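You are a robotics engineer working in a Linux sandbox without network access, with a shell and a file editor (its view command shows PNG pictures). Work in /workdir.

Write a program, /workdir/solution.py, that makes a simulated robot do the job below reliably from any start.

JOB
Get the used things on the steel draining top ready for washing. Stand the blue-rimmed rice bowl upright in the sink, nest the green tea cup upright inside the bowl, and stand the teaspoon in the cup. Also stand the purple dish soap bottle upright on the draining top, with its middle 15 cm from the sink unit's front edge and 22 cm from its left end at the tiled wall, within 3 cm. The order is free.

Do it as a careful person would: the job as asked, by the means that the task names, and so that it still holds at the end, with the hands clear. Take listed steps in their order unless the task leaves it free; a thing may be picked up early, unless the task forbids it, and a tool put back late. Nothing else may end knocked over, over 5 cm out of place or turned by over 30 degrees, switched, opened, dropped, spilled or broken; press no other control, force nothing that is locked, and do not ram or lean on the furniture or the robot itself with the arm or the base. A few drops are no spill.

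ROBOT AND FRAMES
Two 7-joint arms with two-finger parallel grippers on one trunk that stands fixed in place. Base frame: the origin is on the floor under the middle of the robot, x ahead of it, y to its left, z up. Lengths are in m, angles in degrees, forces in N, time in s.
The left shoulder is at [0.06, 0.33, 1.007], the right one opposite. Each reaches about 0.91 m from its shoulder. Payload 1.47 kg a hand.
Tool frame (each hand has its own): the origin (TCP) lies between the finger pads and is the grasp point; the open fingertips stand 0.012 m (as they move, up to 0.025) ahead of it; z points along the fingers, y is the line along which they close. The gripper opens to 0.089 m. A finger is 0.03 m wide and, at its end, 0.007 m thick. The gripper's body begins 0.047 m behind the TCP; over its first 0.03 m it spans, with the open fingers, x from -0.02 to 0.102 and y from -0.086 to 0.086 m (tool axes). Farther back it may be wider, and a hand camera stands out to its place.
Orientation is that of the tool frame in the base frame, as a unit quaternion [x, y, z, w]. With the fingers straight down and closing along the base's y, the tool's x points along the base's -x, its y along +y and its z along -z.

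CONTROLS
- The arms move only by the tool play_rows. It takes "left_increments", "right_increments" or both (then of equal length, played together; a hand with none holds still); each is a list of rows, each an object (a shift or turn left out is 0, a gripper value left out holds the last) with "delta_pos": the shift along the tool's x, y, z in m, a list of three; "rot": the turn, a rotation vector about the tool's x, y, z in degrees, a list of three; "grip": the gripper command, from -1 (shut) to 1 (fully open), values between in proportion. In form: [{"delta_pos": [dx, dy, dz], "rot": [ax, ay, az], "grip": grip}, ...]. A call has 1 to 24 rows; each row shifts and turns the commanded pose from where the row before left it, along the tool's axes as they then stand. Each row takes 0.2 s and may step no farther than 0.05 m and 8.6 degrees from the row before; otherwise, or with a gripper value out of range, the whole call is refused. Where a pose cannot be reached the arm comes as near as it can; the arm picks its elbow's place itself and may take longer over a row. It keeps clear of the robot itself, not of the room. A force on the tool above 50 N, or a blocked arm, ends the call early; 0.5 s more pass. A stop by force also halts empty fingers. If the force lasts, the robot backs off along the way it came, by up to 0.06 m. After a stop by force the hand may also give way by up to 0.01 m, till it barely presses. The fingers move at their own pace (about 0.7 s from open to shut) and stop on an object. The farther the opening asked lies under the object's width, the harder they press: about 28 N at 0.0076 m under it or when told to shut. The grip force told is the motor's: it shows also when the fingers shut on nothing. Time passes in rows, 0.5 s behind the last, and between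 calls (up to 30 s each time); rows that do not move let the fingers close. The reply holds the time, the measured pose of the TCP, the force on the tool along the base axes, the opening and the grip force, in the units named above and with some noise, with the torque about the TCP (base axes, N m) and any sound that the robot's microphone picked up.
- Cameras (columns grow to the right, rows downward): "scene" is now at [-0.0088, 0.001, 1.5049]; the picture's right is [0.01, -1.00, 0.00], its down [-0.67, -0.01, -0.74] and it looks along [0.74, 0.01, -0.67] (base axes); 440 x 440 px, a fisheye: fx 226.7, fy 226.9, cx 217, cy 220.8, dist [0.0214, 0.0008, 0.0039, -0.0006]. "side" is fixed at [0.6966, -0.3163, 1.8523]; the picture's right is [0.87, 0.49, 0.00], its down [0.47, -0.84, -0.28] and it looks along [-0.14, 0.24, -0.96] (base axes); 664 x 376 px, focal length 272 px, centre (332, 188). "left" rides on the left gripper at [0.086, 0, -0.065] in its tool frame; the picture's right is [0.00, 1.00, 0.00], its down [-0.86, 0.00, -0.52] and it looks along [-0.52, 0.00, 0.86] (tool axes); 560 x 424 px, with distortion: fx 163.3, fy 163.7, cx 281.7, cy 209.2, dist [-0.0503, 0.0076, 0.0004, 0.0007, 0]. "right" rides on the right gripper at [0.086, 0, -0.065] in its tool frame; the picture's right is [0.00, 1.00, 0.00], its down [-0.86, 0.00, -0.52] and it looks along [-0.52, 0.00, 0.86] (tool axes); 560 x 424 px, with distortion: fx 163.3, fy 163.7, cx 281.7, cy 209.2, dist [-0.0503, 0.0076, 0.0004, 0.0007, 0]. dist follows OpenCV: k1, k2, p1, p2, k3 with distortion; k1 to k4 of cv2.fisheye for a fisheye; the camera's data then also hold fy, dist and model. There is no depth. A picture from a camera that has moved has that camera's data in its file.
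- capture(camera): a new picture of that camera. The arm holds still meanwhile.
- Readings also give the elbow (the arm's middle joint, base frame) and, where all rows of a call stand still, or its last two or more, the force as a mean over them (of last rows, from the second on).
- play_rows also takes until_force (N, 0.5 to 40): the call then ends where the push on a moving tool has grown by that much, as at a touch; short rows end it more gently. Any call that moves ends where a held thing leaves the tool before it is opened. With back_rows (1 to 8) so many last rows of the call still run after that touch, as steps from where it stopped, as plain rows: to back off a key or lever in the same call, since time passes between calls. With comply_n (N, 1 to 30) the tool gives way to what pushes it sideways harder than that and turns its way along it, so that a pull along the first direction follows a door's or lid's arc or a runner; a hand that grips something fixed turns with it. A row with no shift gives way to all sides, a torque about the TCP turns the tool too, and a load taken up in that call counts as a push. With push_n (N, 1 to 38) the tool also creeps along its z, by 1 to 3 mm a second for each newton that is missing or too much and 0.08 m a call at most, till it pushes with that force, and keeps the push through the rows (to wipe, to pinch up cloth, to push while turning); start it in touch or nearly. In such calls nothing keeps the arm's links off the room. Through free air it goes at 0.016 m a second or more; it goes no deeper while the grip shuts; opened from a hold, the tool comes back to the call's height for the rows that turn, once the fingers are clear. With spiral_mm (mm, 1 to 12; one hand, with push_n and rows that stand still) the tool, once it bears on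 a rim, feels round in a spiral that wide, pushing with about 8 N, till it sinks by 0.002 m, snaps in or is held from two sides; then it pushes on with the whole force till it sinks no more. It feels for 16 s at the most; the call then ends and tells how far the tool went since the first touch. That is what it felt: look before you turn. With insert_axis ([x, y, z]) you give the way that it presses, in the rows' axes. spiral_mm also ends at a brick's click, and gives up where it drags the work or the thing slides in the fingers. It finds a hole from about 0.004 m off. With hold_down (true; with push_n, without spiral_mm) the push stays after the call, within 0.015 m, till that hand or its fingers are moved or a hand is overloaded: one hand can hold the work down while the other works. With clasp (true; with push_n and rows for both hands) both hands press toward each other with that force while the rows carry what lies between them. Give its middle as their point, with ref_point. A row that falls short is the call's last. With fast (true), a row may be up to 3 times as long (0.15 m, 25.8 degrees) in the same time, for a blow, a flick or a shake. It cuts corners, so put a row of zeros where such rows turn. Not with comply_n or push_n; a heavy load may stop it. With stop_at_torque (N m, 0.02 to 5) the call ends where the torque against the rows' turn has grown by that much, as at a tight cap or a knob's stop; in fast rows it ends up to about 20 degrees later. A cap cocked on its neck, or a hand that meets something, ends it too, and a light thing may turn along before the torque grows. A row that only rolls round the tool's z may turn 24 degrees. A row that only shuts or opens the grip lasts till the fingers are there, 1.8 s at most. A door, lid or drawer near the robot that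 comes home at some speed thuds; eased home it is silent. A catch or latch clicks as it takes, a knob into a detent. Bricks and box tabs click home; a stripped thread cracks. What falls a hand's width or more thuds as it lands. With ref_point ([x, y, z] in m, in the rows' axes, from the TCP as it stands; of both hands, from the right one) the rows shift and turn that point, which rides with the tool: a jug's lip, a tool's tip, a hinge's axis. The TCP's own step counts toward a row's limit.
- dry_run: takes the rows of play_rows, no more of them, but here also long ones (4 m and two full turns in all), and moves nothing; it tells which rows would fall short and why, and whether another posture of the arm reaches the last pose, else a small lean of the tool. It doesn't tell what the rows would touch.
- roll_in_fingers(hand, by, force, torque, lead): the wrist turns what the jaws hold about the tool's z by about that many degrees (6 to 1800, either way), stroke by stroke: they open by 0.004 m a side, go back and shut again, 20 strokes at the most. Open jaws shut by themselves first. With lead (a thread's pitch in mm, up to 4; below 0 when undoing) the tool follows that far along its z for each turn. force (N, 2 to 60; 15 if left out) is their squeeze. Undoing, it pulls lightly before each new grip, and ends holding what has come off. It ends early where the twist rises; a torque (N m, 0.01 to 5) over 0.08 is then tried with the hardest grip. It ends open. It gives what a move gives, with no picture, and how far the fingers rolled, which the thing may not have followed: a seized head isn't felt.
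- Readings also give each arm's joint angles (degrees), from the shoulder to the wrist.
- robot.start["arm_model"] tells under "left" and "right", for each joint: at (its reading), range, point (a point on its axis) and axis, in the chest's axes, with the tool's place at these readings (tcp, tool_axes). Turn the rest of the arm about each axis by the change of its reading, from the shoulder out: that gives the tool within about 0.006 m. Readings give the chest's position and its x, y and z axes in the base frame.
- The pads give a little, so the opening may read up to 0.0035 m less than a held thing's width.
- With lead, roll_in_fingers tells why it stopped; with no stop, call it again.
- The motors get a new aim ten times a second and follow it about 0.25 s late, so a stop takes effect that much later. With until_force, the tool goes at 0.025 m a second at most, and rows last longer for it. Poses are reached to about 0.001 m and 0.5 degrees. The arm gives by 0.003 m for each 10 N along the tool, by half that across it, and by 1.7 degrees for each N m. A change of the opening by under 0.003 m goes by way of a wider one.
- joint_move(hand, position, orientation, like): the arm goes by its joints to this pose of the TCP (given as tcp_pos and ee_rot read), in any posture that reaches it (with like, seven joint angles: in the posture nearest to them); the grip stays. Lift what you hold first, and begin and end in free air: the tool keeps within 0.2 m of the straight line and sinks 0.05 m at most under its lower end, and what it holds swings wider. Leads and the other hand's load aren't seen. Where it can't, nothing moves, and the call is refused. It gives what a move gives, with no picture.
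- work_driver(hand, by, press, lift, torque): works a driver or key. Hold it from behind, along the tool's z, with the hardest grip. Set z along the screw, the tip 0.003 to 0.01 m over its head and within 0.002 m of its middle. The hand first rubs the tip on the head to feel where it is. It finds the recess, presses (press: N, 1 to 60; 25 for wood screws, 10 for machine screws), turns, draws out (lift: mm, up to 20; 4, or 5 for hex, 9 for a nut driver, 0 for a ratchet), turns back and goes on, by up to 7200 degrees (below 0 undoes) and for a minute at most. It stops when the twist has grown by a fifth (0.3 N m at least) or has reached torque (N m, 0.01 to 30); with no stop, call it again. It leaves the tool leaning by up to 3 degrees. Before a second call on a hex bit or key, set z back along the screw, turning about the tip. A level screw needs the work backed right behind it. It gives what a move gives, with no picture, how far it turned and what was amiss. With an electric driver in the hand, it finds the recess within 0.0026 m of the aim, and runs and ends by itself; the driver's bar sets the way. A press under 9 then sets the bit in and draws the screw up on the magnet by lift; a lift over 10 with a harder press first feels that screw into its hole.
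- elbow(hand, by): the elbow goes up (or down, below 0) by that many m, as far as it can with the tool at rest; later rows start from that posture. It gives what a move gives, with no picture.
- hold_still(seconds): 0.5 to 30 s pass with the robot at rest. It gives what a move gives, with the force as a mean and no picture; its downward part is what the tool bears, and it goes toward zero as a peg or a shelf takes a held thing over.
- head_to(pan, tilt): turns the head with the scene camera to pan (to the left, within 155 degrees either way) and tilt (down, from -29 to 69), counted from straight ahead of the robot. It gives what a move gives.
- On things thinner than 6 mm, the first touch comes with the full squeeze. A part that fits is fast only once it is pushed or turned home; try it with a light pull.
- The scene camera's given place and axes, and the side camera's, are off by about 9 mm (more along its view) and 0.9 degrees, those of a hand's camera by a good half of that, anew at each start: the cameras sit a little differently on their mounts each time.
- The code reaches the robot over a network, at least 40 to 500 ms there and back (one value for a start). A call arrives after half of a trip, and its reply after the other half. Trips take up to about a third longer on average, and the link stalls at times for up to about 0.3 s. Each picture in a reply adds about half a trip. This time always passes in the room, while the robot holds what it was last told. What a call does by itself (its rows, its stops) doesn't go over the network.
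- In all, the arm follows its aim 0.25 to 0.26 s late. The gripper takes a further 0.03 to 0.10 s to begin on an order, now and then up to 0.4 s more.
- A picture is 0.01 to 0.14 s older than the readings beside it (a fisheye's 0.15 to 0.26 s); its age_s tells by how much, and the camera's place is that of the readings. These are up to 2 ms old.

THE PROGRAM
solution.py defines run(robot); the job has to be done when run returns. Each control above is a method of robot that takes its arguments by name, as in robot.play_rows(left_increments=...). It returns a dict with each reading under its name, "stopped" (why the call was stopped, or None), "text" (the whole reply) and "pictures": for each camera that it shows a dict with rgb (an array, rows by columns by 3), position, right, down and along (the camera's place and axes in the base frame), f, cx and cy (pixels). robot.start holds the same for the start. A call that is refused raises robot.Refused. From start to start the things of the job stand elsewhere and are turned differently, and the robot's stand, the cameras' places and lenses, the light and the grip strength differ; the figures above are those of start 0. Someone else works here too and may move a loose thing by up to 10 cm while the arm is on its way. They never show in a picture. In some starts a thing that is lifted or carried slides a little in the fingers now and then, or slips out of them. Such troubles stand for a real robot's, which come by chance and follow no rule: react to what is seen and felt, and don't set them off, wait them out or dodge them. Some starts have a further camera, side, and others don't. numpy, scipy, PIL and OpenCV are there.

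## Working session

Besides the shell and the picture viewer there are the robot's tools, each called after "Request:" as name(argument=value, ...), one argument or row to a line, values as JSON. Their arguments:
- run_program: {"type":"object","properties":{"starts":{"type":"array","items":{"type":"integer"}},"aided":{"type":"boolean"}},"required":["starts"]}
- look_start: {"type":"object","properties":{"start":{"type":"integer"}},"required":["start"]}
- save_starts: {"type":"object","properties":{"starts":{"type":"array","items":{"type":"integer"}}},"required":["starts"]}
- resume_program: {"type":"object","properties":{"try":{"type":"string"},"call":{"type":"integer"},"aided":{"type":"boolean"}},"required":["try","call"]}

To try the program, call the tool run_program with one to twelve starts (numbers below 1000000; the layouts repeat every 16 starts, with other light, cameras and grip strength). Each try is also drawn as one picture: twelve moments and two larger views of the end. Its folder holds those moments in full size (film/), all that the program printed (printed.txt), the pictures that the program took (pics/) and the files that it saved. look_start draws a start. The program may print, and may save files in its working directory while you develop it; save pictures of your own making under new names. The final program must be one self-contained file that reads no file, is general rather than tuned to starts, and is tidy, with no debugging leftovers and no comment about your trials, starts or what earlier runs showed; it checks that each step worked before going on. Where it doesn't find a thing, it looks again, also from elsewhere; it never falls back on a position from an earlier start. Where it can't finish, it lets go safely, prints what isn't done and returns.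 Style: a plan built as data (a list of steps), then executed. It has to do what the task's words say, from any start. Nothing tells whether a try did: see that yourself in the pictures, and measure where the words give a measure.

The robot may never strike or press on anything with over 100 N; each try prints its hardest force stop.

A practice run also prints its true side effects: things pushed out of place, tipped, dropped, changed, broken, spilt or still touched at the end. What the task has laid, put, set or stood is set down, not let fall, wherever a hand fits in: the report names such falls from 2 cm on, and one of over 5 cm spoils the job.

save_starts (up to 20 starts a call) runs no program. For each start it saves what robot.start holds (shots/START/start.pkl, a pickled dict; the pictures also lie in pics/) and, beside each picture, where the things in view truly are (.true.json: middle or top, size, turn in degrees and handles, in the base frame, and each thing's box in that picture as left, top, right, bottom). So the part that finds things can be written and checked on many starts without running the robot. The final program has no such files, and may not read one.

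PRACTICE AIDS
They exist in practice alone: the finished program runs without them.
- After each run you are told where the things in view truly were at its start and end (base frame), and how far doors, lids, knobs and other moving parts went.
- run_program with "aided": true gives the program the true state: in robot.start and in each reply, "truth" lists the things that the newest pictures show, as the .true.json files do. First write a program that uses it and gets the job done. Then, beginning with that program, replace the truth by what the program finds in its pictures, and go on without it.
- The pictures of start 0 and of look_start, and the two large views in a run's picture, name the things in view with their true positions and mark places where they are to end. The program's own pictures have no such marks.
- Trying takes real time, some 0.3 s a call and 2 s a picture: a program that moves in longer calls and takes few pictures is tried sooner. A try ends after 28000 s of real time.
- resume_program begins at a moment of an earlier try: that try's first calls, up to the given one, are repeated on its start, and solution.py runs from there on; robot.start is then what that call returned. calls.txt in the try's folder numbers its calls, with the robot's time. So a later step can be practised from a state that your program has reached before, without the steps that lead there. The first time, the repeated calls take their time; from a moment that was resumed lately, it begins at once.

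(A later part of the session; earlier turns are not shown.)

Request:
run_program(
  starts=[58,63,48,57,51,61,44,37,38,46],
  aided=true,
)

```text
start 58: the program ran to its end; ended at 436 s after 193 calls; force stops 0; side effects: none; picture: runs/014_start58/film.png
truly, at the start (base frame, m): used rice bowl middle [0.463, 0.373, 0.831], turned 45.0 degrees; sink bowl top [0.59, -0.146, 0.64], turned -90.0 degrees; tea cup middle [0.4, 0.173, 0.839], turned 70.0 degrees; teaspoon middle [0.64, 0.372, 0.802], turned -88.0 degrees; dish soap bottle middle [0.756, -0.473, 0.894], turned -166.0 degrees; draining top top [0.55, 0.32, 0.8], turned -90.0 degrees; heater outlet lever middle [0.652, -0.124, 0.94], turned to 0.0 degrees (shut 0.0, open 70.0); heater outlet hose middle [0.711, -0.022, 0.988], turned to 0.0 degrees (shut 0.0, open 40.0); heater ignition button middle [0.738, 0.05, 1.093], slid to -0.0 (shut 0.0, open 0.005); heater temperature dial middle [0.753, 0.05, 1.093], turned to 100.0 degrees (shut 0.0, open 200.0); heater capacity slider middle [0.782, 0.083, 1.018], slid to 0.032 (shut 0.0, open 0.032)
truly, at the end (base frame, m): used rice bowl middle [0.515, -0.102, 0.671], turned -18.0 degrees; sink bowl top [0.59, -0.146, 0.64], turned -90.0 degrees; tea cup middle [0.516, -0.104, 0.687], turned 69.0 degrees; teaspoon middle [0.505, -0.123, 0.711], turned 57.0 degrees; dish soap bottle middle [0.501, 0.273, 0.894], turned -61.0 degrees; net sponge middle [0.514, -0.472, 1.163], turned -85.0 degrees
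truly, parts that move: heater outlet lever turns from 0 (shut) to 70 (open) degrees: 0 at the start, 0 to 0 on the way, 0 at the end; heater outlet hose turns from 0 (shut) to 40 (open) degrees: 0 at the start, 0 to 0 on the way, 0 at the end; heater ignition button slides from 0 (shut) to 5 (open) mm: -0 at the start, -0 to -0 on the way, -0 at the end; heater temperature dial turns from 0 (shut) to 200 (open) degrees: 100 at the start, 100 to 100 on the way, 100 at the end; heater capacity slider slides from 0 (shut) to 32 (open) mm: 32 at the start, 32 to 32 on the way, 32 at the end; cold tap spout turns from 0 (shut) to 100 (open) degrees: 0 at the start, 0 to 0 on the way, 0 at the end; heater water valve turns from 0 (shut) to 180 (open) degrees: 180 at the start, 180 to 180 on the way, 180 at the end; cold tap handle turns from 0 (shut) to 150 (open) degrees: 0 at the start, 0 to 0 on the way, 0 at the end
Done: stand the bowl in the sink
Done: nest the cup in the bowl
Done: stand the spoon in the cup
Done: stand the soap on the draining top

start 63: the program ran to its end; ended at 329 s after 165 calls; force stops 0; side effects: none; picture: runs/014_start63/film.png
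truly, at the start (base frame, m): used rice bowl middle [0.375, 0.379, 0.831], turned -2.0 degrees; sink bowl top [0.54, -0.146, 0.64], turned -90.0 degrees; tea cup middle [0.464, 0.21, 0.839], turned 23.0 degrees; teaspoon middle [0.53, 0.435, 0.802], turned 157.0 degrees; dish soap bottle middle [0.649, -0.463, 0.894], turned 156.0 degrees; draining top top [0.5, 0.32, 0.8], turned -90.0 degrees; heater ignition button middle [0.688, 0.05, 1.093], slid to -0.0 (shut 0.0, open 0.005); heater outlet hose middle [0.661, -0.022, 0.988], turned to 0.0 degrees (shut 0.0, open 40.0); heater temperature dial middle [0.703, 0.05, 1.093], turned to 100.0 degrees (shut 0.0, open 200.0); heater outlet lever middle [0.602, -0.124, 0.94], turned to 0.0 degrees (shut 0.0, open 70.0); heater capacity slider middle [0.732, 0.083, 1.018], slid to 0.032 (shut 0.0, open 0.032); heater gas cock middle [0.75, 0.42, 1.007], turned to 90.0 degrees (shut 0.0, open 90.0); heater water valve middle [0.795, -0.131, 1.049], turned to 180.0 degrees (shut 0.0, open 180.0); heater battery drawer middle [0.779, 0.225, 1.076], slid to 0.0 (shut 0.0, open 0.085); cold tap handle middle [0.795, -0.185, 1.042], turned to 0.0 degrees (shut 0.0, open 150.0); spare gas cock middle [0.75, 0.332, 0.897], turned to 0.0 degrees (shut 0.0, open 90.0)
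truly, at the end (base frame, m): used rice bowl middle [0.468, -0.102, 0.671], turned -21.0 degrees; sink bowl top [0.54, -0.146, 0.64], turned -90.0 degrees; tea cup middle [0.467, -0.102, 0.687], turned 41.0 degrees; teaspoon middle [0.455, -0.121, 0.712], turned 62.0 degrees; dish soap bottle middle [0.449, 0.269, 0.894], turned -101.0 degrees; draining top top [0.5, 0.32, 0.8], turned -90.0 degrees; net sponge middle [0.464, -0.472, 1.163], turned -85.0 degrees
truly, parts that move: heater ignition button slides from 0 (shut) to 5 (open) mm: -0 at the start, -0 to -0 on the way, -0 at the end; heater outlet hose turns from 0 (shut) to 40 (open) degrees: 0 at the start, 0 to 0 on the way, 0 at the end; heater temperature dial turns from 0 (shut) to 200 (open) degrees: 100 at the start, 100 to 100 on the way, 100 at the end; heater outlet lever turns from 0 (shut) to 70 (open) degrees: 0 at the start, 0 to 0 on the way, 0 at the end; heater capacity slider slides from 0 (shut) to 32 (open) mm: 32 at the start, 32 to 32 on the way, 32 at the end; heater gas cock turns from 0 (shut) to 90 (open) degrees: 90 at the start, 90 to 90 on the way, 90 at the end; heater water valve turns from 0 (shut) to 180 (open) degrees: 180 at the start, 180 to 180 on the way, 180 at the end; heater battery drawer slides from 0 (shut) to 85 (open) mm: 0 at the start, 0 to 0 on the way, 0 at the end
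Done: stand the bowl in the sink
Done: nest the cup in the bowl
Done: stand the spoon in the cup
Done: stand the soap on the draining top

start 48: the program ran to its end; ended at 440 s after 212 calls; force stops 0; side effects: none; picture: runs/014_start48/film.png
truly, at the start (base frame, m): used rice bowl middle [0.495, 0.213, 0.831], turned -95.0 degrees; sink bowl top [0.59, -0.146, 0.64], turned -90.0 degrees; tea cup middle [0.625, 0.22, 0.839], turned -101.0 degrees; teaspoon middle [0.408, 0.428, 0.802], turned -140.0 degrees; dish soap bottle middle [0.781, -0.453, 0.894], turned -5.0 degrees; draining top top [0.55, 0.32, 0.8], turned -90.0 degrees; heater outlet lever middle [0.652, -0.124, 0.94], turned to 0.0 degrees (shut 0.0, open 70.0); heater outlet hose middle [0.711, -0.022, 0.988], turned to 0.0 degrees (shut 0.0, open 40.0); heater ignition button middle [0.738, 0.05, 1.093], slid to -0.0 (shut 0.0, open 0.005); net sponge middle [0.514, -0.472, 1.163], turned -85.0 degrees; heater temperature dial middle [0.753, 0.05, 1.093], turned to 100.0 degrees (shut 0.0, open 200.0); microfibre cloth middle [0.723, 0.334, 1.404], its own corners [[0.651, 0.297, 1.324], [0.791, 0.356, 1.332], [0.79, 0.372, 1.337], [0.644, 0.318, 1.341]], 9% lying open; microfibre cloth middle [0.722, 0.334, 1.408], its own corners [[0.666, 0.276, 1.33], [0.79, 0.352, 1.329], [0.78, 0.376, 1.332], [0.644, 0.338, 1.34]], 15% lying open
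truly, at the end (base frame, m): used rice bowl middle [0.516, -0.104, 0.671], turned -81.0 degrees; sink bowl top [0.59, -0.146, 0.64], turned -90.0 degrees; tea cup middle [0.517, -0.103, 0.687], turned -106.0 degrees; teaspoon middle [0.515, -0.124, 0.71], turned 81.0 degrees; dish soap bottle middle [0.495, 0.271, 0.894], turned 81.0 degrees; draining top top [0.55, 0.32, 0.8], turned -90.0 degrees; net sponge middle [0.514, -0.472, 1.163], turned -85.0 degrees
truly, parts that move: heater outlet lever turns from 0 (shut) to 70 (open) degrees: 0 at the start, 0 to 0 on the way, 0 at the end; heater outlet hose turns from 0 (shut) to 40 (open) degrees: 0 at the start, 0 to 0 on the way, 0 at the end; heater ignition button slides from 0 (shut) to 5 (open) mm: -0 at the start, -0 to -0 on the way, -0 at the end; heater temperature dial turns from 0 (shut) to 200 (open) degrees: 100 at the start, 100 to 100 on the way, 100 at the end; cold tap spout turns from 0 (shut) to 100 (open) degrees: 0 at the start, 0 to 0 on the way, 0 at the end; heater capacity slider slides from 0 (shut) to 32 (open) mm: 32 at the start, 32 to 32 on the way, 32 at the end; heater water valve turns from 0 (shut) to 180 (open) degrees: 180 at the start, 180 to 180 on the way, 180 at the end; cold tap handle turns from 0 (shut) to 150 (open) degrees: 0 at the start, 0 to 0 on the way, 0 at the end
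stand the bowl in the sink: the fingers did not get hold of the bowl
Done: stand the bowl in the sink
Done: nest the cup in the bowl
Done: stand the spoon in the cup
Done: stand the soap on the draining top

start 57: the program ran to its end; ended at 380 s after 190 calls; force stops 0; side effects: none; picture: runs/014_start57/film.png
truly, at the start (base frame, m): used rice bowl middle [0.42, 0.248, 0.831], turned 170.0 degrees; sink bowl top [0.59, -0.146, 0.64], turned -90.0 degrees; tea cup middle [0.581, 0.191, 0.839], turned 12.0 degrees; teaspoon middle [0.464, 0.391, 0.802], turned -17.0 degrees; dish soap bottle middle [0.805, -0.443, 0.894], turned 67.0 degrees; draining top top [0.55, 0.32, 0.8], turned -90.0 degrees; heater outlet lever middle [0.652, -0.124, 0.94], turned to 0.0 degrees (shut 0.0, open 70.0); heater outlet hose middle [0.711, -0.022, 0.988], turned to 0.0 degrees (shut 0.0, open 40.0); heater ignition button middle [0.738, 0.05, 1.093], slid to -0.0 (shut 0.0, open 0.005); heater temperature dial middle [0.753, 0.05, 1.093], turned to 100.0 degrees (shut 0.0, open 200.0); heater capacity slider middle [0.782, 0.083, 1.018], slid to 0.032 (shut 0.0, open 0.032)
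truly, at the end (base frame, m): used rice bowl middle [0.518, -0.104, 0.671], turned 171.0 degrees; sink bowl top [0.59, -0.146, 0.64], turned -90.0 degrees; tea cup middle [0.518, -0.102, 0.687], turned 6.0 degrees; teaspoon middle [0.517, -0.123, 0.711], turned 78.0 degrees; dish soap bottle middle [0.499, 0.27, 0.894], turned 121.0 degrees; draining top top [0.55, 0.32, 0.8], turned -90.0 degrees; net sponge middle [0.514, -0.472, 1.163], turned -85.0 degrees
truly, parts that move: heater outlet lever turns from 0 (shut) to 70 (open) degrees: 0 at the start, 0 to 0 on the way, 0 at the end; heater outlet hose turns from 0 (shut) to 40 (open) degrees: 0 at the start, 0 to 0 on the way, 0 at the end; heater ignition button slides from 0 (shut) to 5 (open) mm: -0 at the start, -0 to -0 on the way, -0 at the end; heater temperature dial turns from 0 (shut) to 200 (open) degrees: 100 at the start, 100 to 100 on the way, 100 at the end; heater capacity slider slides from 0 (shut) to 32 (open) mm: 32 at the start, 32 to 32 on the way, 32 at the end; cold tap spout turns from 0 (shut) to 100 (open) degrees: 0 at the start, 0 to 0 on the way, 0 at the end; cold tap handle turns from 0 (shut) to 150 (open) degrees: 0 at the start, 0 to 0 on the way, 0 at the end; spare gas cock turns from 0 (shut) to 90 (open) degrees: 0 at the start, 0 to 0 on the way, 0 at the end
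Done: stand the bowl in the sink
Done: nest the cup in the bowl
Done: stand the spoon in the cup
Done: stand the soap on the draining top

start 51: the program ran to its end; ended at 34 s after 16 calls; force stops 0; side effects: none; picture: runs/014_start51/film.png
truly, at the start (base frame, m): used rice bowl middle [0.3, 0.35, 0.831], turned 82.0 degrees; sink bowl top [0.49, -0.146, 0.64], turned -90.0 degrees; tea cup middle [0.516, 0.236, 0.839], turned 146.0 degrees; teaspoon middle [0.42, 0.449, 0.802], turned 178.0 degrees; dish soap bottle middle [0.525, -0.468, 0.894], turned 146.0 degrees; draining top top [0.45, 0.32, 0.8], turned -90.0 degrees; heater outlet hose middle [0.611, -0.021, 0.988], turned to 0.0 degrees (shut 0.0, open 40.0); heater ignition button middle [0.638, 0.05, 1.093], slid to -0.0 (shut 0.0, open 0.005); heater outlet lever middle [0.552, -0.124, 0.94], turned to 0.0 degrees (shut 0.0, open 70.0); heater temperature dial middle [0.653, 0.05, 1.093], turned to 100.0 degrees (shut 0.0, open 200.0); heater capacity slider middle [0.682, 0.083, 1.018], slid to 0.032 (shut 0.0, open 0.032); heater water valve middle [0.745, -0.131, 1.049], turned to 180.0 degrees (shut 0.0, open 180.0); cold tap handle middle [0.745, -0.185, 1.042], turned to 0.0 degrees (shut 0.0, open 150.0); cold tap spout middle [0.671, -0.234, 0.922], turned to 0.0 degrees (shut 0.0, open 100.0); microfibre cloth middle [0.623, 0.334, 1.404], its own corners [[0.551, 0.297, 1.324], [0.691, 0.356, 1.332], [0.69, 0.372, 1.337], [0.544, 0.318, 1.341]], 9% lying open; microfibre cloth middle [0.622, 0.334, 1.408], its own corners [[0.566, 0.276, 1.33], [0.689, 0.352, 1.329], [0.68, 0.377, 1.332], [0.544, 0.338, 1.34]], 15% lying open
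truly, at the end (base frame, m): used rice bowl middle [0.3, 0.35, 0.831], turned 82.0 degrees; sink bowl top [0.49, -0.146, 0.64], turned -90.0 degrees; tea cup middle [0.516, 0.236, 0.839], turned 146.0 degrees; teaspoon middle [0.42, 0.449, 0.802], turned 178.0 degrees; dish soap bottle middle [0.525, -0.468, 0.894], turned 146.0 degrees; draining top top [0.45, 0.32, 0.8], turned -90.0 degrees; net sponge middle [0.415, -0.472, 1.163], turned -85.0 degrees; microfibre cloth middle [0.623, 0.334, 1.404], its own corners [[0.551, 0.297, 1.324], [0.691, 0.356, 1.332], [0.69, 0.372, 1.337], [0.544, 0.318, 1.341]], 9% lying open; microfibre cloth middle [0.622, 0.334, 1.408], its own corners [[0.566, 0.276, 1.33], [0.689, 0.352, 1.329], [0.68, 0.377, 1.332], [0.544, 0.338, 1.34]], 15% lying open; heater ignition button middle [0.638, 0.05, 1.093], slid to -0.0 (shut 0.0, open 0.005); heater battery drawer middle [0.729, 0.225, 1.076], slid to 0.0 (shut 0.0, open 0.085); heater temperature dial middle [0.653, 0.05, 1.093], turned to 100.0 degrees (shut 0.0, open 200.0); heater gas cock middle [0.7, 0.42, 1.007], turned to 90.0 degrees (shut 0.0, open 90.0); heater capacity slider middle [0.682, 0.083, 1.018], slid to 0.032 (shut 0.0, open 0.032)
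truly, parts that move: heater outlet hose turns from 0 (shut) to 40 (open) degrees: 0 at the start, 0 to 0 on the way, 0 at the end; heater ignition button slides from 0 (shut) to 5 (open) mm: -0 at the start, -0 to -0 on the way, -0 at the end; heater outlet lever turns from 0 (shut) to 70 (open) degrees: 0 at the start, 0 to 0 on the way, 0 at the end; heater temperature dial turns from 0 (shut) to 200 (open) degrees: 100 at the start, 100 to 100 on the way, 100 at the end; heater capacity slider slides from 0 (shut) to 32 (open) mm: 32 at the start, 32 to 32 on the way, 32 at the end; heater water valve turns from 0 (shut) to 180 (open) degrees: 180 at the start, 180 to 180 on the way, 180 at the end; cold tap handle turns from 0 (shut) to 150 (open) degrees: 0 at the start, 0 to 0 on the way, 0 at the end; cold tap spout turns from 0 (shut) to 100 (open) degrees: 0 at the start, 0 to 0 on the way, 0 at the end
survey: no clear way for the left arm
survey: no clear way for the left arm
survey: no clear way for the left arm
survey: no clear way for the left arm
Not done: stand the bowl in the sink
Not done: nest the cup in the bowl
Not done: stand the spoon in the cup
Not done: stand the soap on the draining top

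start 61: the program ran to its end; ended at 404 s after 168 calls; force stops 0; side effects: none; picture: runs/014_start61/film.png
truly, at the start (base frame, m): used rice bowl middle [0.414, 0.29, 0.831], turned 96.0 degrees; sink bowl top [0.54, -0.146, 0.64], turned -90.0 degrees; tea cup middle [0.566, 0.177, 0.839], turned 86.0 degrees; teaspoon middle [0.396, 0.426, 0.802], turned 139.0 degrees; dish soap bottle middle [0.745, -0.454, 0.894], turned -113.0 degrees; draining top top [0.5, 0.32, 0.8], turned -90.0 degrees; heater outlet lever middle [0.602, -0.124, 0.94], turned to 0.0 degrees (shut 0.0, open 70.0); heater ignition button middle [0.688, 0.05, 1.093], slid to -0.0 (shut 0.0, open 0.005); heater outlet hose middle [0.661, -0.022, 0.988], turned to 0.0 degrees (shut 0.0, open 40.0); heater temperature dial middle [0.703, 0.05, 1.093], turned to 100.0 degrees (shut 0.0, open 200.0); heater gas cock middle [0.75, 0.42, 1.007], turned to 90.0 degrees (shut 0.0, open 90.0); heater battery drawer middle [0.779, 0.225, 1.076], slid to 0.0 (shut 0.0, open 0.085); microfibre cloth middle [0.673, 0.334, 1.404], its own corners [[0.601, 0.297, 1.324], [0.741, 0.356, 1.332], [0.74, 0.372, 1.337], [0.594, 0.318, 1.341]], 9% lying open; microfibre cloth middle [0.672, 0.334, 1.408], its own corners [[0.616, 0.276, 1.33], [0.74, 0.352, 1.329], [0.73, 0.376, 1.332], [0.594, 0.338, 1.34]], 15% lying open; spare gas cock middle [0.75, 0.332, 0.897], turned to 0.0 degrees (shut 0.0, open 90.0); net sponge middle [0.464, -0.472, 1.163], turned -85.0 degrees
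truly, at the end (base frame, m): used rice bowl middle [0.466, -0.102, 0.671], turned 73.0 degrees; sink bowl top [0.54, -0.146, 0.64], turned -90.0 degrees; tea cup middle [0.467, -0.104, 0.687], turned 89.0 degrees; teaspoon middle [0.466, -0.125, 0.711], turned 81.0 degrees; dish soap bottle middle [0.444, 0.272, 0.894], turned -20.0 degrees; draining top top [0.5, 0.32, 0.8], turned -90.0 degrees; net sponge middle [0.464, -0.472, 1.163], turned -85.0 degrees
truly, parts that move: heater outlet lever turns from 0 (shut) to 70 (open) degrees: 0 at the start, 0 to 0 on the way, 0 at the end; heater ignition button slides from 0 (shut) to 5 (open) mm: -0 at the start, -0 to -0 on the way, -0 at the end; heater outlet hose turns from 0 (shut) to 40 (open) degrees: 0 at the start, 0 to 0 on the way, 0 at the end; heater temperature dial turns from 0 (shut) to 200 (open) degrees: 100 at the start, 100 to 100 on the way, 100 at the end; heater gas cock turns from 0 (shut) to 90 (open) degrees: 90 at the start, 90 to 90 on the way, 90 at the end; heater battery drawer slides from 0 (shut) to 85 (open) mm: 0 at the start, 0 to 0 on the way, 0 at the end; spare gas cock turns from 0 (shut) to 90 (open) degrees: 0 at the start, 0 to 0 on the way, 0 at the end; heater capacity slider slides from 0 (shut) to 32 (open) mm: 32 at the start, 32 to 32 on the way, 32 at the end
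Done: stand the bowl in the sink
Done: nest the cup in the bowl
Done: stand the spoon in the cup
Done: stand the soap on the draining top

start 44: the program ran to its end; ended at 313 s after 168 calls; force stops 0; side effects: none; picture: runs/014_start44/film.png
truly, at the start (base frame, m): used rice bowl middle [0.342, 0.398, 0.831], turned 0.0 degrees; sink bowl top [0.54, -0.146, 0.64], turned -90.0 degrees; tea cup middle [0.59, 0.182, 0.839], turned 177.0 degrees; teaspoon middle [0.493, 0.321, 0.802], turned -17.0 degrees; dish soap bottle middle [0.746, -0.396, 0.894], turned 97.0 degrees; draining top top [0.5, 0.32, 0.8], turned -90.0 degrees; heater outlet lever middle [0.602, -0.124, 0.94], turned to 0.0 degrees (shut 0.0, open 70.0); heater outlet hose middle [0.661, -0.022, 0.988], turned to 0.0 degrees (shut 0.0, open 40.0); heater ignition button middle [0.688, 0.05, 1.093], slid to -0.0 (shut 0.0, open 0.005); heater temperature dial middle [0.703, 0.05, 1.093], turned to 100.0 degrees (shut 0.0, open 200.0); heater capacity slider middle [0.732, 0.083, 1.018], slid to 0.032 (shut 0.0, open 0.032); heater water valve middle [0.795, -0.131, 1.049], turned to 180.0 degrees (shut 0.0, open 180.0); cold tap handle middle [0.795, -0.185, 1.042], turned to 0.0 degrees (shut 0.0, open 150.0); heater gas cock middle [0.75, 0.42, 1.007], turned to 90.0 degrees (shut 0.0, open 90.0); cold tap spout middle [0.721, -0.235, 0.922], turned to 0.0 degrees (shut 0.0, open 100.0); net sponge middle [0.464, -0.472, 1.163], turned -85.0 degrees
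truly, at the end (base frame, m): used rice bowl middle [0.466, -0.103, 0.671], turned -45.0 degrees; sink bowl top [0.54, -0.146, 0.64], turned -90.0 degrees; tea cup middle [0.465, -0.104, 0.687], turned 167.0 degrees; teaspoon middle [0.452, -0.122, 0.712], turned 58.0 degrees; dish soap bottle middle [0.448, 0.272, 0.894], turned -180.0 degrees; draining top top [0.5, 0.32, 0.8], turned -90.0 degrees; net sponge middle [0.464, -0.472, 1.163], turned -85.0 degrees
truly, parts that move: heater outlet lever turns from 0 (shut) to 70 (open) degrees: 0 at the start, 0 to 0 on the way, 0 at the end; heater outlet hose turns from 0 (shut) to 40 (open) degrees: 0 at the start, 0 to 0 on the way, 0 at the end; heater ignition button slides from 0 (shut) to 5 (open) mm: -0 at the start, -0 to -0 on the way, -0 at the end; heater temperature dial turns from 0 (shut) to 200 (open) degrees: 100 at the start, 100 to 100 on the way, 100 at the end; heater capacity slider slides from 0 (shut) to 32 (open) mm: 32 at the start, 32 to 32 on the way, 32 at the end; heater water valve turns from 0 (shut) to 180 (open) degrees: 180 at the start, 180 to 180 on the way, 180 at the end; cold tap handle turns from 0 (shut) to 150 (open) degrees: 0 at the start, 0 to 0 on the way, 0 at the end; heater gas cock turns from 0 (shut) to 90 (open) degrees: 90 at the start, 90 to 90 on the way, 90 at the end
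Done: stand the bowl in the sink
Done: nest the cup in the bowl
Done: stand the spoon in the cup
Done: stand the soap on the draining top

start 37: the program ran to its end; ended at 688 s after 352 calls; force stops 0; side effects: bench cup tipped; picture: runs/014_start37/film.png
truly, at the start (base frame, m): used rice bowl middle [0.413, 0.213, 0.831], turned 153.0 degrees; sink bowl top [0.54, -0.146, 0.64], turned -90.0 degrees; tea cup middle [0.557, 0.181, 0.839], turned -175.0 degrees; teaspoon middle [0.578, 0.281, 0.802], turned -3.0 degrees; dish soap bottle middle [0.691, -0.459, 0.894], turned 0.0 degrees; draining top top [0.5, 0.32, 0.8], turned -90.0 degrees; heater outlet lever middle [0.602, -0.124, 0.94], turned to 0.0 degrees (shut 0.0, open 70.0); heater outlet hose middle [0.661, -0.022, 0.988], turned to 0.0 degrees (shut 0.0, open 40.0); heater ignition button middle [0.688, 0.05, 1.093], slid to -0.0 (shut 0.0, open 0.005); heater temperature dial middle [0.703, 0.05, 1.093], turned to 100.0 degrees (shut 0.0, open 200.0); heater capacity slider middle [0.732, 0.083, 1.018], slid to 0.032 (shut 0.0, open 0.032); net sponge middle [0.464, -0.472, 1.163], turned -85.0 degrees; heater water valve middle [0.795, -0.131, 1.049], turned to 180.0 degrees (shut 0.0, open 180.0); cold tap spout middle [0.721, -0.235, 0.922], turned to 0.0 degrees (shut 0.0, open 100.0); cold tap handle middle [0.795, -0.185, 1.042], turned to 0.0 degrees (shut 0.0, open 150.0); microfibre cloth middle [0.673, 0.334, 1.404], its own corners [[0.601, 0.297, 1.324], [0.741, 0.356, 1.332], [0.74, 0.372, 1.337], [0.594, 0.318, 1.341]], 9% lying open
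truly, at the end (base frame, m): used rice bowl middle [0.468, -0.097, 0.671], turned 172.0 degrees; sink bowl top [0.54, -0.146, 0.64], turned -90.0 degrees; tea cup middle [0.508, 0.045, 0.67], turned -95.0 degrees; teaspoon middle [0.578, 0.281, 0.802], turned -3.0 degrees; dish soap bottle middle [0.45, 0.276, 0.894], turned 120.0 degrees; draining top top [0.5, 0.32, 0.8], turned -90.0 degrees; net sponge middle [0.464, -0.472, 1.163], turned -85.0 degrees
truly, parts that move: heater outlet lever turns from 0 (shut) to 70 (open) degrees: 0 at the start, 0 to 0 on the way, 0 at the end; heater outlet hose turns from 0 (shut) to 40 (open) degrees: 0 at the start, 0 to 0 on the way, 0 at the end; heater ignition button slides from 0 (shut) to 5 (open) mm: -0 at the start, -0 to -0 on the way, -0 at the end; heater temperature dial turns from 0 (shut) to 200 (open) degrees: 100 at the start, 100 to 100 on the way, 100 at the end; heater capacity slider slides from 0 (shut) to 32 (open) mm: 32 at the start, 32 to 32 on the way, 32 at the end; heater water valve turns from 0 (shut) to 180 (open) degrees: 180 at the start, 180 to 180 on the way, 180 at the end; cold tap spout turns from 0 (shut) to 100 (open) degrees: 0 at the start, 0 to 0 on the way, 0 at the end; cold tap handle turns from 0 (shut) to 150 (open) degrees: 0 at the start, 0 to 0 on the way, 0 at the end
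stand the bowl in the sink: the bowl is not where it was
nest the cup in the bowl: the left arm did not arrive: stopped in row 4 (left hand): the held thing left the tool; the commanded pose is now the measured one
nest the cup in the bowl: the cup is not to be seen where it was
nest the cup in the bowl: no clear way to take the cup
nest the cup in the bowl: no clear way to take the cup
nest the cup in the bowl: no clear way to take the cup
nest the cup in the bowl: no clear way to take the cup
nest the cup in the bowl: no clear way to take the cup
nest the cup in the bowl: no clear way to take the cup
nest the cup in the bowl: no clear way to take the cup
nest the cup in the bowl: no clear way to take the cup
nest the cup in the bowl: no clear way to take the cup
nest the cup in the bowl: no clear way to take the cup
nest the cup in the bowl: no clear way to take the cup
nest the cup in the bowl: no clear way to take the cup
nest the cup in the bowl: no clear way to take the cup
nest the cup in the bowl: no clear way to take the cup
nest the cup in the bowl: no clear way to take the cup
nest the cup in the bowl: no clear way to take the cup
Done: stand the bowl in the sink
Not done: nest the cup in the bowl
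Not done: stand the spoon in the cup
Done: stand the soap on the draining top

start 38: the program ran to its end; ended at 375 s after 194 calls; force stops 0; side effects: none; picture: runs/014_start38/film.png
truly, at the start (base frame, m): used rice bowl middle [0.418, 0.184, 0.831], turned -87.0 degrees; sink bowl top [0.59, -0.146, 0.64], turned -90.0 degrees; tea cup middle [0.578, 0.197, 0.839], turned 66.0 degrees; teaspoon middle [0.438, 0.298, 0.802], turned 19.0 degrees; dish soap bottle middle [0.784, -0.461, 0.894], turned -55.0 degrees; draining top top [0.55, 0.32, 0.8], turned -90.0 degrees; heater outlet lever middle [0.652, -0.124, 0.94], turned to 0.0 degrees (shut 0.0, open 70.0); heater outlet hose middle [0.711, -0.021, 0.988], turned to 0.0 degrees (shut 0.0, open 40.0); net sponge middle [0.515, -0.472, 1.163], turned -85.0 degrees; heater ignition button middle [0.738, 0.05, 1.093], slid to -0.0 (shut 0.0, open 0.005); heater temperature dial middle [0.753, 0.05, 1.093], turned to 100.0 degrees (shut 0.0, open 200.0); heater gas cock middle [0.8, 0.42, 1.007], turned to 90.0 degrees (shut 0.0, open 90.0); heater battery drawer middle [0.829, 0.225, 1.076], slid to 0.0 (shut 0.0, open 0.085); microfibre cloth middle [0.723, 0.334, 1.404], its own corners [[0.651, 0.297, 1.324], [0.791, 0.356, 1.332], [0.79, 0.372, 1.337], [0.644, 0.318, 1.341]], 9% lying open; microfibre cloth middle [0.722, 0.334, 1.408], its own corners [[0.666, 0.276, 1.33], [0.789, 0.352, 1.329], [0.78, 0.377, 1.332], [0.644, 0.338, 1.34]], 15% lying open; heater capacity slider middle [0.782, 0.083, 1.018], slid to 0.032 (shut 0.0, open 0.032)
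truly, at the end (base frame, m): used rice bowl middle [0.519, -0.102, 0.671], turned -129.0 degrees; sink bowl top [0.59, -0.146, 0.64], turned -90.0 degrees; tea cup middle [0.52, -0.101, 0.687], turned 66.0 degrees; teaspoon middle [0.518, -0.119, 0.709], turned 81.0 degrees; dish soap bottle middle [0.499, 0.271, 0.894], turned 18.0 degrees; draining top top [0.55, 0.32, 0.8], turned -90.0 degrees; net sponge middle [0.515, -0.472, 1.163], turned -85.0 degrees
truly, parts that move: heater outlet lever turns from 0 (shut) to 70 (open) degrees: 0 at the start, 0 to 0 on the way, 0 at the end; heater outlet hose turns from 0 (shut) to 40 (open) degrees: 0 at the start, 0 to 0 on the way, 0 at the end; heater ignition button slides from 0 (shut) to 5 (open) mm: -0 at the start, -0 to -0 on the way, -0 at the end; heater temperature dial turns from 0 (shut) to 200 (open) degrees: 100 at the start, 100 to 100 on the way, 100 at the end; heater gas cock turns from 0 (shut) to 90 (open) degrees: 90 at the start, 90 to 90 on the way, 90 at the end; heater battery drawer slides from 0 (shut) to 85 (open) mm: 0 at the start, 0 to 0 on the way, 0 at the end; heater capacity slider slides from 0 (shut) to 32 (open) mm: 32 at the start, 32 to 32 on the way, 32 at the end; cold tap spout turns from 0 (shut) to 100 (open) degrees: 0 at the start, 0 to 0 on the way, 0 at the end
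Done: stand the bowl in the sink
Done: nest the cup in the bowl
Done: stand the spoon in the cup
Done: stand the soap on the draining top

start 46: the program ran to its end; ended at 383 s after 200 calls; force stops 0; side effects: none; picture: runs/014_start46/film.png
truly, at the start (base frame, m): used rice bowl middle [0.397, 0.329, 0.831], turned -82.0 degrees; sink bowl top [0.59, -0.146, 0.64], turned -90.0 degrees; tea cup middle [0.543, 0.207, 0.839], turned -39.0 degrees; teaspoon middle [0.573, 0.405, 0.802], turned -68.0 degrees; dish soap bottle middle [0.759, -0.453, 0.894], turned -152.0 degrees; draining top top [0.55, 0.32, 0.8], turned -90.0 degrees; heater outlet lever middle [0.652, -0.124, 0.94], turned to 0.0 degrees (shut 0.0, open 70.0); heater outlet hose middle [0.711, -0.022, 0.988], turned to 0.0 degrees (shut 0.0, open 40.0); heater ignition button middle [0.738, 0.05, 1.093], slid to -0.0 (shut 0.0, open 0.005); heater temperature dial middle [0.753, 0.05, 1.093], turned to 100.0 degrees (shut 0.0, open 200.0); net sponge middle [0.514, -0.472, 1.163], turned -85.0 degrees; microfibre cloth middle [0.723, 0.334, 1.404], its own corners [[0.651, 0.297, 1.324], [0.791, 0.356, 1.332], [0.79, 0.372, 1.337], [0.644, 0.318, 1.341]], 9% lying open; microfibre cloth middle [0.722, 0.334, 1.408], its own corners [[0.666, 0.276, 1.33], [0.79, 0.352, 1.329], [0.78, 0.376, 1.332], [0.644, 0.338, 1.34]], 15% lying open
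truly, at the end (base frame, m): used rice bowl middle [0.516, -0.1, 0.671], turned -120.0 degrees; sink bowl top [0.59, -0.146, 0.64], turned -90.0 degrees; tea cup middle [0.517, -0.1, 0.687], turned -37.0 degrees; teaspoon middle [0.515, -0.115, 0.706], turned 79.0 degrees; dish soap bottle middle [0.485, 0.271, 0.894], turned -80.0 degrees; draining top top [0.55, 0.32, 0.8], turned -90.0 degrees; net sponge middle [0.514, -0.472, 1.163], turned -85.0 degrees
truly, parts that move: heater outlet lever turns from 0 (shut) to 70 (open) degrees: 0 at the start, 0 to 0 on the way, 0 at the end; heater outlet hose turns from 0 (shut) to 40 (open) degrees: 0 at the start, 0 to 0 on the way, 0 at the end; heater ignition button slides from 0 (shut) to 5 (open) mm: -0 at the start, -0 to -0 on the way, -0 at the end; heater temperature dial turns from 0 (shut) to 200 (open) degrees: 100 at the start, 100 to 100 on the way, 100 at the end; cold tap spout turns from 0 (shut) to 100 (open) degrees: 0 at the start, 0 to 0 on the way, 0 at the end; heater water valve turns from 0 (shut) to 180 (open) degrees: 180 at the start, 180 to 180 on the way, 180 at the end; cold tap handle turns from 0 (shut) to 150 (open) degrees: 0 at the start, 0 to 0 on the way, 0 at the end; heater capacity slider slides from 0 (shut) to 32 (open) mm: 32 at the start, 32 to 32 on the way, 32 at the end
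survey: no clear way for the left arm
Done: stand the bowl in the sink
Done: nest the cup in the bowl
Done: stand the spoon in the cup
Done: stand the soap on the draining top
```

```bash
cd /workdir && wc -l src/*.py && cat src/10_geometry.py src/20_room.py src/25_things.py
```

```text
  148 src/10_geometry.py
   57 src/20_room.py
  101 src/25_things.py
  127 src/30_arm.py
  108 src/40_view.py
  294 src/45_finding.py
  283 src/50_motion.py
  231 src/60_world.py
  312 src/70_handling.py
  218 src/80_plan.py
 1879 total
"""Stack the used bowl, cup and spoon in the sink and stand the soap on the draining top.

Lengths are in metres. Poses are 4 x 4 matrices in the base frame, often many of them stacked.
"""
import copy
import itertools
from collections import namedtuple

import cv2
import numpy as np
from scipy import ndimage
from scipy.optimize import least_squares
from scipy.spatial import cKDTree
from scipy.spatial.transform import Rotation


class Trouble(Exception):
    """Something did not go as planned; the step may be tried again."""


class Moved(Trouble):
    """A thing is not where it was when the move was planned."""


class NoRoute(Trouble):
    """A held thing cannot be carried where it should go."""


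class Refusal(Trouble):
    """The robot has refused a call, and nothing has moved."""


# ---------------------------------------------------------------- geometry

AHEAD, LEFT, UP = np.eye(3)


def unit(v):
    return v / np.linalg.norm(v, axis=-1, keepdims=True)


def pose(rotation=np.eye(3), position=np.zeros(3)):
    rotation, position = np.asarray(rotation, float), np.asarray(position, float)
    out = np.zeros(np.broadcast_shapes(rotation.shape[:-2], position.shape[:-1]) + (4, 4))
    out[..., :3, :3], out[..., :3, 3], out[..., 3, 3] = rotation, position, 1.0
    return out


def shift(vector):
    return pose(position=vector)


def turn(axis, degrees):
    """Pose that turns about an axis through the origin."""
    vector = np.radians(np.asarray(degrees, float))[..., None] * axis
    return pose(Rotation.from_rotvec(vector).as_matrix())


def nudge(values):
    """Pose from a shift and a rotation vector in degrees."""
    return pose(Rotation.from_rotvec(values[..., 3:], degrees=True).as_matrix(), values[..., :3])


def inverse(frame):
    return np.linalg.inv(frame)


def carry(frame, points):
    """Points of one frame in its parent's axes; a stack of frames gives a stack of point lists."""
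    origin = frame[:3, 3] if frame.ndim == 2 else frame[..., None, :3, 3]
    return np.asarray(points, float) @ np.swapaxes(frame[..., :3, :3], -1, -2) + origin


def difference(start, end):
    """Shift and rotation vector, in base axes, that lead from start to end."""
    rotation = end[..., :3, :3] @ np.swapaxes(start[..., :3, :3], -1, -2)
    return end[..., :3, 3] - start[..., :3, 3], Rotation.from_matrix(rotation).as_rotvec()


def apart(start, end):
    """Distance and angle in degrees between poses."""
    move, spin = difference(start, end)
    return np.linalg.norm(move, axis=-1), np.degrees(np.linalg.norm(spin, axis=-1))


def blend(start, end, share):
    move, spin = difference(start, end)
    return pose(Rotation.from_rotvec(spin * share).as_matrix() @ start[..., :3, :3],
                start[..., :3, 3] + move * share)


def tilt_of(frame):
    return np.degrees(np.arccos(np.clip(frame[..., 2, 2], -1, 1)))


def heading_of(vector):
    return np.degrees(np.arctan2(vector[1], vector[0]))


def tool_attitude(heading, lean, roll=0.0):
    """Fingers down with the camera toward heading, then leant toward the camera and rolled.

    With a lean above 0 the fingers point toward the heading and the camera is on top.
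    """
    return turn(UP, heading) @ turn(AHEAD, roll) @ turn(LEFT, -np.asarray(lean)) @ turn(AHEAD, 180)


def combinations(*choices):
    """Every combination of the choices, as one array per choice."""
    return np.array(list(itertools.product(*choices)), float).T


def circle(radius, height, count=48):
    angle = np.linspace(0, 2 * np.pi, count, endpoint=False)
    return np.stack([radius * np.cos(angle), radius * np.sin(angle), np.full(count, height)], 1)


def rounded(points, half):
    """A ring of points pulled apart into a rectangle with round corners."""
    return points + np.sign(np.round(points, 9)) * [*half, 0]


def corners_of(xs, ys, zs):
    return combinations(xs, ys, zs).T


def box_distance(points, low, high):
    outside = np.maximum(np.asarray(low) - points, points - np.asarray(high))
    return np.linalg.norm(np.maximum(outside, 0), axis=-1) + np.minimum(outside.max(-1), 0)


def cylinder_distance(points, start, end, radius):
    start, end = np.asarray(start, float), np.asarray(end, float)
    offset = points - (start + end) / 2
    along = offset @ unit(end - start)
    side = np.sqrt(np.maximum((offset ** 2).sum(-1) - along ** 2, 0)) - radius
    cap = np.abs(along) - np.linalg.norm(end - start) / 2
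    return np.hypot(np.maximum(side, 0), np.maximum(cap, 0)) + np.minimum(np.maximum(side, cap), 0)


def shell_distance(points, profile, half):
    """Distance from a wall, twice half thick, turned about z from a profile of radii and heights."""
    flat = np.stack([np.hypot(points[..., 0], points[..., 1]), points[..., 2]], -1)[..., None, :] - profile[:-1]
    along = np.diff(profile, axis=0)
    share = np.clip((flat * along).sum(-1) / (along ** 2).sum(-1), 0, 1)
    return np.linalg.norm(flat - share[..., None] * along, axis=-1).min(-1) - half


# ---------------------------------------------------------------- the sink unit and its fittings
# Unit frame: origin on the floor under the middle of the front edge, x to the back, y to the left.

TOP, SINK_FLOOR = 0.80, 0.64
LEFT_END, RIGHT_END, DEPTH = 0.494, -0.5, 0.55
SINK_MIDDLE, SINK_HALF = np.array([0.245, -0.146]), np.array([0.198, 0.294])
SINK_CORNER, SINK_TAPER = 0.10, 0.035
DRAIN, DRAIN_RADIUS = np.array([0.291, -0.147, 0.635]), 0.0842
LID, LID_RADIUS = np.array([0.403, 0.418, TOP]), 0.073
FITTING_BOXES = [
    ((0.485, -0.5, 0.7), (0.6, 0.5, 0.89)),         # back ledge
    ((0.415, -0.05, 1.005), (0.6, 0.245, 1.40)),    # water heater
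    ((0.385, 0.015, 1.055), (0.42, 0.085, 1.13)),   # its dial
    ((0.43, 0.09, 0.87), (0.6, 0.5, 1.04)),         # gas hose and cocks
    ((0.465, -0.23, 0.90), (0.6, 0.09, 1.07)),      # tap and water valve
    ((0.13, -0.5, 1.085), (0.21, -0.445, 1.31)),    # sponge on its hook
    ((0.30, 0.26, 1.26), (0.6, 0.42, 1.55)),        # cloth
    ((0.05, 0.22, 1.41), (0.6, 0.5, 1.55)),         # its rail
]
FITTING_CYLINDERS = [
    ((0.44, 0.115, 0.95), (0.385, 0.075, 1.005), 0.02),     # outlet hose
    ((0.395, 0.09, 0.997), (0.355, -0.005, 1.044), 0.022),
    ((0.36, 0.01, 1.042), (0.33, -0.115, 1.036), 0.022),
    ((0.329, -0.115, 1.04), (0.329, -0.115, 0.893), 0.033),  # its head and lever
    ((0.48, -0.175, 0.922), (0.375, -0.293, 0.91), 0.026),  # spout
    (LID, LID + 0.028 * UP, LID_RADIUS),
]
ROBOT_BOXES = [((-0.25, -0.46, 0.0), (0.2, 0.46, 0.745))]
ROBOT_CYLINDERS = [((-0.1, 0, 0.7), (-0.1, 0, 1.45), 0.1), ((-0.05, 0, 1.38), (-0.05, 0, 1.65), 0.11)]


def inside_sink(points):
    """How far points of the unit frame lie inside the sink's side walls; below 0 outside."""
    narrowing = SINK_TAPER * np.clip((TOP - points[..., 2]) / (TOP - SINK_FLOOR), 0, 1)
    corner = np.abs(points[..., :2] - SINK_MIDDLE) - SINK_HALF + SINK_CORNER
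    outside = np.linalg.norm(np.maximum(corner, 0), axis=-1) + np.minimum(corner.max(-1), 0)
    return SINK_CORNER - outside - narrowing


def surface_distance(points):
    """Distance of unit-frame points from the top and the sink's floor and sides."""
    height = points[..., 2] - TOP
    free = np.maximum(inside_sink(points), -points[..., 0])
    beside = np.where(free > 0, np.hypot(free, np.maximum(height, 0)), np.maximum(height, free))
    return np.minimum(beside, points[..., 2] - SINK_FLOOR)


def fitting_distance(points):
    """Distance of unit-frame points from the walls and all that is fixed to them."""
    nearest = np.minimum(np.minimum(LEFT_END - points[..., 1], points[..., 1] - RIGHT_END), DEPTH - points[..., 0])
    for box in FITTING_BOXES:
        nearest = np.minimum(nearest, box_distance(points, *box))
    for cylinder in FITTING_CYLINDERS:
        nearest = np.minimum(nearest, cylinder_distance(points, *cylinder))
    return nearest


# ---------------------------------------------------------------- the things of the job
# A thing's frame has its origin under its middle and z up as it normally stands or lies.

FINGER_MARGIN = 0.003       # room to keep round the fingers and what they hold

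# How a coloured thing shows: the points that its outline runs round, the weights of red, green and
# blue that bring its colour out, and how that colour runs from inside the outline to outside it.
Look = namedtuple("Look", "hull colour profile")
RIM, EDGE = (-0.6, 1, -0.4), (1, 0, -1)

# The play of a thing in the fingers, by the kind of its sides: along and about the level line in the
# pads, the line across them, and the steepest line in them.
ROUND, STRAIGHT = (0.008, 0.002, 0.008, 3, 10, 6), (0.003, 0.001, 0.008, 0, 4, 3)


class Thing:
    """What a thing looks like, what room it takes, how it can rest, and where it was last seen."""

    def __init__(self, name, parts, balls, rests, look=None, play=None, axis=UP):
        self.name, self.parts, self.rests, self.look, self.play = name, parts, rests, look, play
        self.spheres = np.array([(*centre, radius, FINGER_MARGIN) for ring, radius in balls for centre in ring])
        self.middle = (self.spheres[:, :3].min(0) + self.spheres[:, :3].max(0)) / 2
        self.ends = self.middle + np.outer((-0.5, 0.5), axis) * np.ptp(self.spheres[:, :3] @ axis)
        self.pose, self.doubt = None, np.inf

    @property
    def centre(self):
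        return carry(self.pose, self.middle)

    @property
    def lies_flat(self):
        return np.ptp(carry(self.pose, self.ends)[:, 2]) < 0.02

    def stray(self, place):
        """How far its ends would lie, at that pose, from where they were last seen."""
        return np.linalg.norm(carry(place, self.ends) - carry(self.pose, self.ends), axis=1).max()

    def rest_near(self, place):
        """The way of resting that is most like that pose."""
        return max(self.rests, key=lambda rest: rest[2, :3] @ place[2, :3])

    def distance(self, points):
        local = carry(inverse(self.pose), points)
        return np.min([measure(local, *sizes) for measure, *sizes in self.parts], axis=0)

    def lowest(self, places):
        """Height of its lowest point at each of these poses."""
        return (carry(places, self.spheres[:, :3])[..., 2] - self.spheres[:, 3]).min(-1)

    def carried(self, in_hand):
        """Its spheres in the tool frame."""
        return np.column_stack([carry(in_hand, self.spheres[:, :3]), self.spheres[:, 3:]])


def dish(name, colour, outside, floor, lying):
    """An open round dish from its outer profile of radii and heights."""
    wall = np.vstack([(0, floor - 0.002), (outside[1][0] - 0.004, floor - 0.002), np.subtract(outside[2:], (0.002, 0))])
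    balls = [(circle(radius - 0.004, max(height - 0.003, 0.005), 12), 0.004) for radius, height in outside[::2]]
    rim = circle(wall[-1, 0], wall[-1, 1] - 0.0005)
    return Thing(name, [(shell_distance, wall, 0.002)], balls, [np.eye(4), lying], Look(rim, colour, RIM), ROUND)


BOWL_FLOOR, CUP_FLOOR = 0.008, 0.008
BOWL_RIM, CUP_RIM = (0.0578, 0.06), (0.0328, 0.078)
BODY_HEIGHT, BOTTLE_HALF, CAP_RADIUS, SPOUT_RADIUS = 0.148, (0.029, 0.02), 0.013, 0.0055
SPOON_TIP, SCOOP_MIDDLE = np.array([0.066, 0, 0.007]), 0.0455


def rice_bowl():
    outside = [(0.023, 0.005), (0.0374, 0.018), (0.0435, 0.03), (0.051, 0.045), BOWL_RIM]
    return dish("bowl", (-5, 0, 5), outside, BOWL_FLOOR, shift(0.061 * UP) @ turn(AHEAD, 180))


def tea_cup():
    outside = [(0.0246, 0.004), (0.0268, 0.012), (0.030, 0.04), (0.0315, 0.058), CUP_RIM]
    return dish("cup", (-6, 12, -6), outside, CUP_FLOOR, shift(0.027 * UP) @ turn(AHEAD, 85.5))


def soap_bottle():
    x, y = BOTTLE_HALF
    parts = [(box_distance, (-x, -y, 0), (x, y, 0.15)), (cylinder_distance, 0.15 * UP, 0.17 * UP, CAP_RADIUS),
             (cylinder_distance, 0.17 * UP, 0.189 * UP, SPOUT_RADIUS)]
    balls = [(corners_of((-0.022, 0.022), (-0.013, 0.013), np.linspace(0.008, 0.143, 6)), 0.007),
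             (np.outer((0.011, 0.16, 0.18), UP), 0.011)]
    hull = np.vstack([rounded(circle(radius, height, 20), (0.016, 0.0074))
                      for radius, inset in ((0.0065, 0), (0.01, 0.002), (0.012, 0.007))
                      for height in (0.006 + inset, BODY_HEIGHT - inset)])
    rests = [np.eye(4), shift(y * UP) @ turn(AHEAD, 90), shift(x * UP) @ turn(LEFT, 90)]
    return Thing("bottle", parts, balls, rests, Look(hull, (2, -4, 2), EDGE), STRAIGHT)


def teaspoon():
    parts = [(box_distance, (-0.063, -0.005, 0), (-0.01, 0.005, 0.004)),
             (box_distance, (-0.01, -0.003, 0), (0.024, 0.003, 0.007)),
             (box_distance, (0.024, -0.013, 0), (0.066, 0.013, 0.008))]
    balls = [(np.linspace((-0.06, 0, 0.004), (0.02, 0, 0.005), 9), 0.003),
             ([(0.045, -0.009, 0.005), (0.045, 0.009, 0.005), (0.056, -0.005, 0.005), (0.056, 0.005, 0.005),
               (0.033, 0, 0.005), (0.062, 0, 0.005)], 0.003)]
    return Thing("spoon", parts, balls, [np.eye(4)], axis=AHEAD)
```

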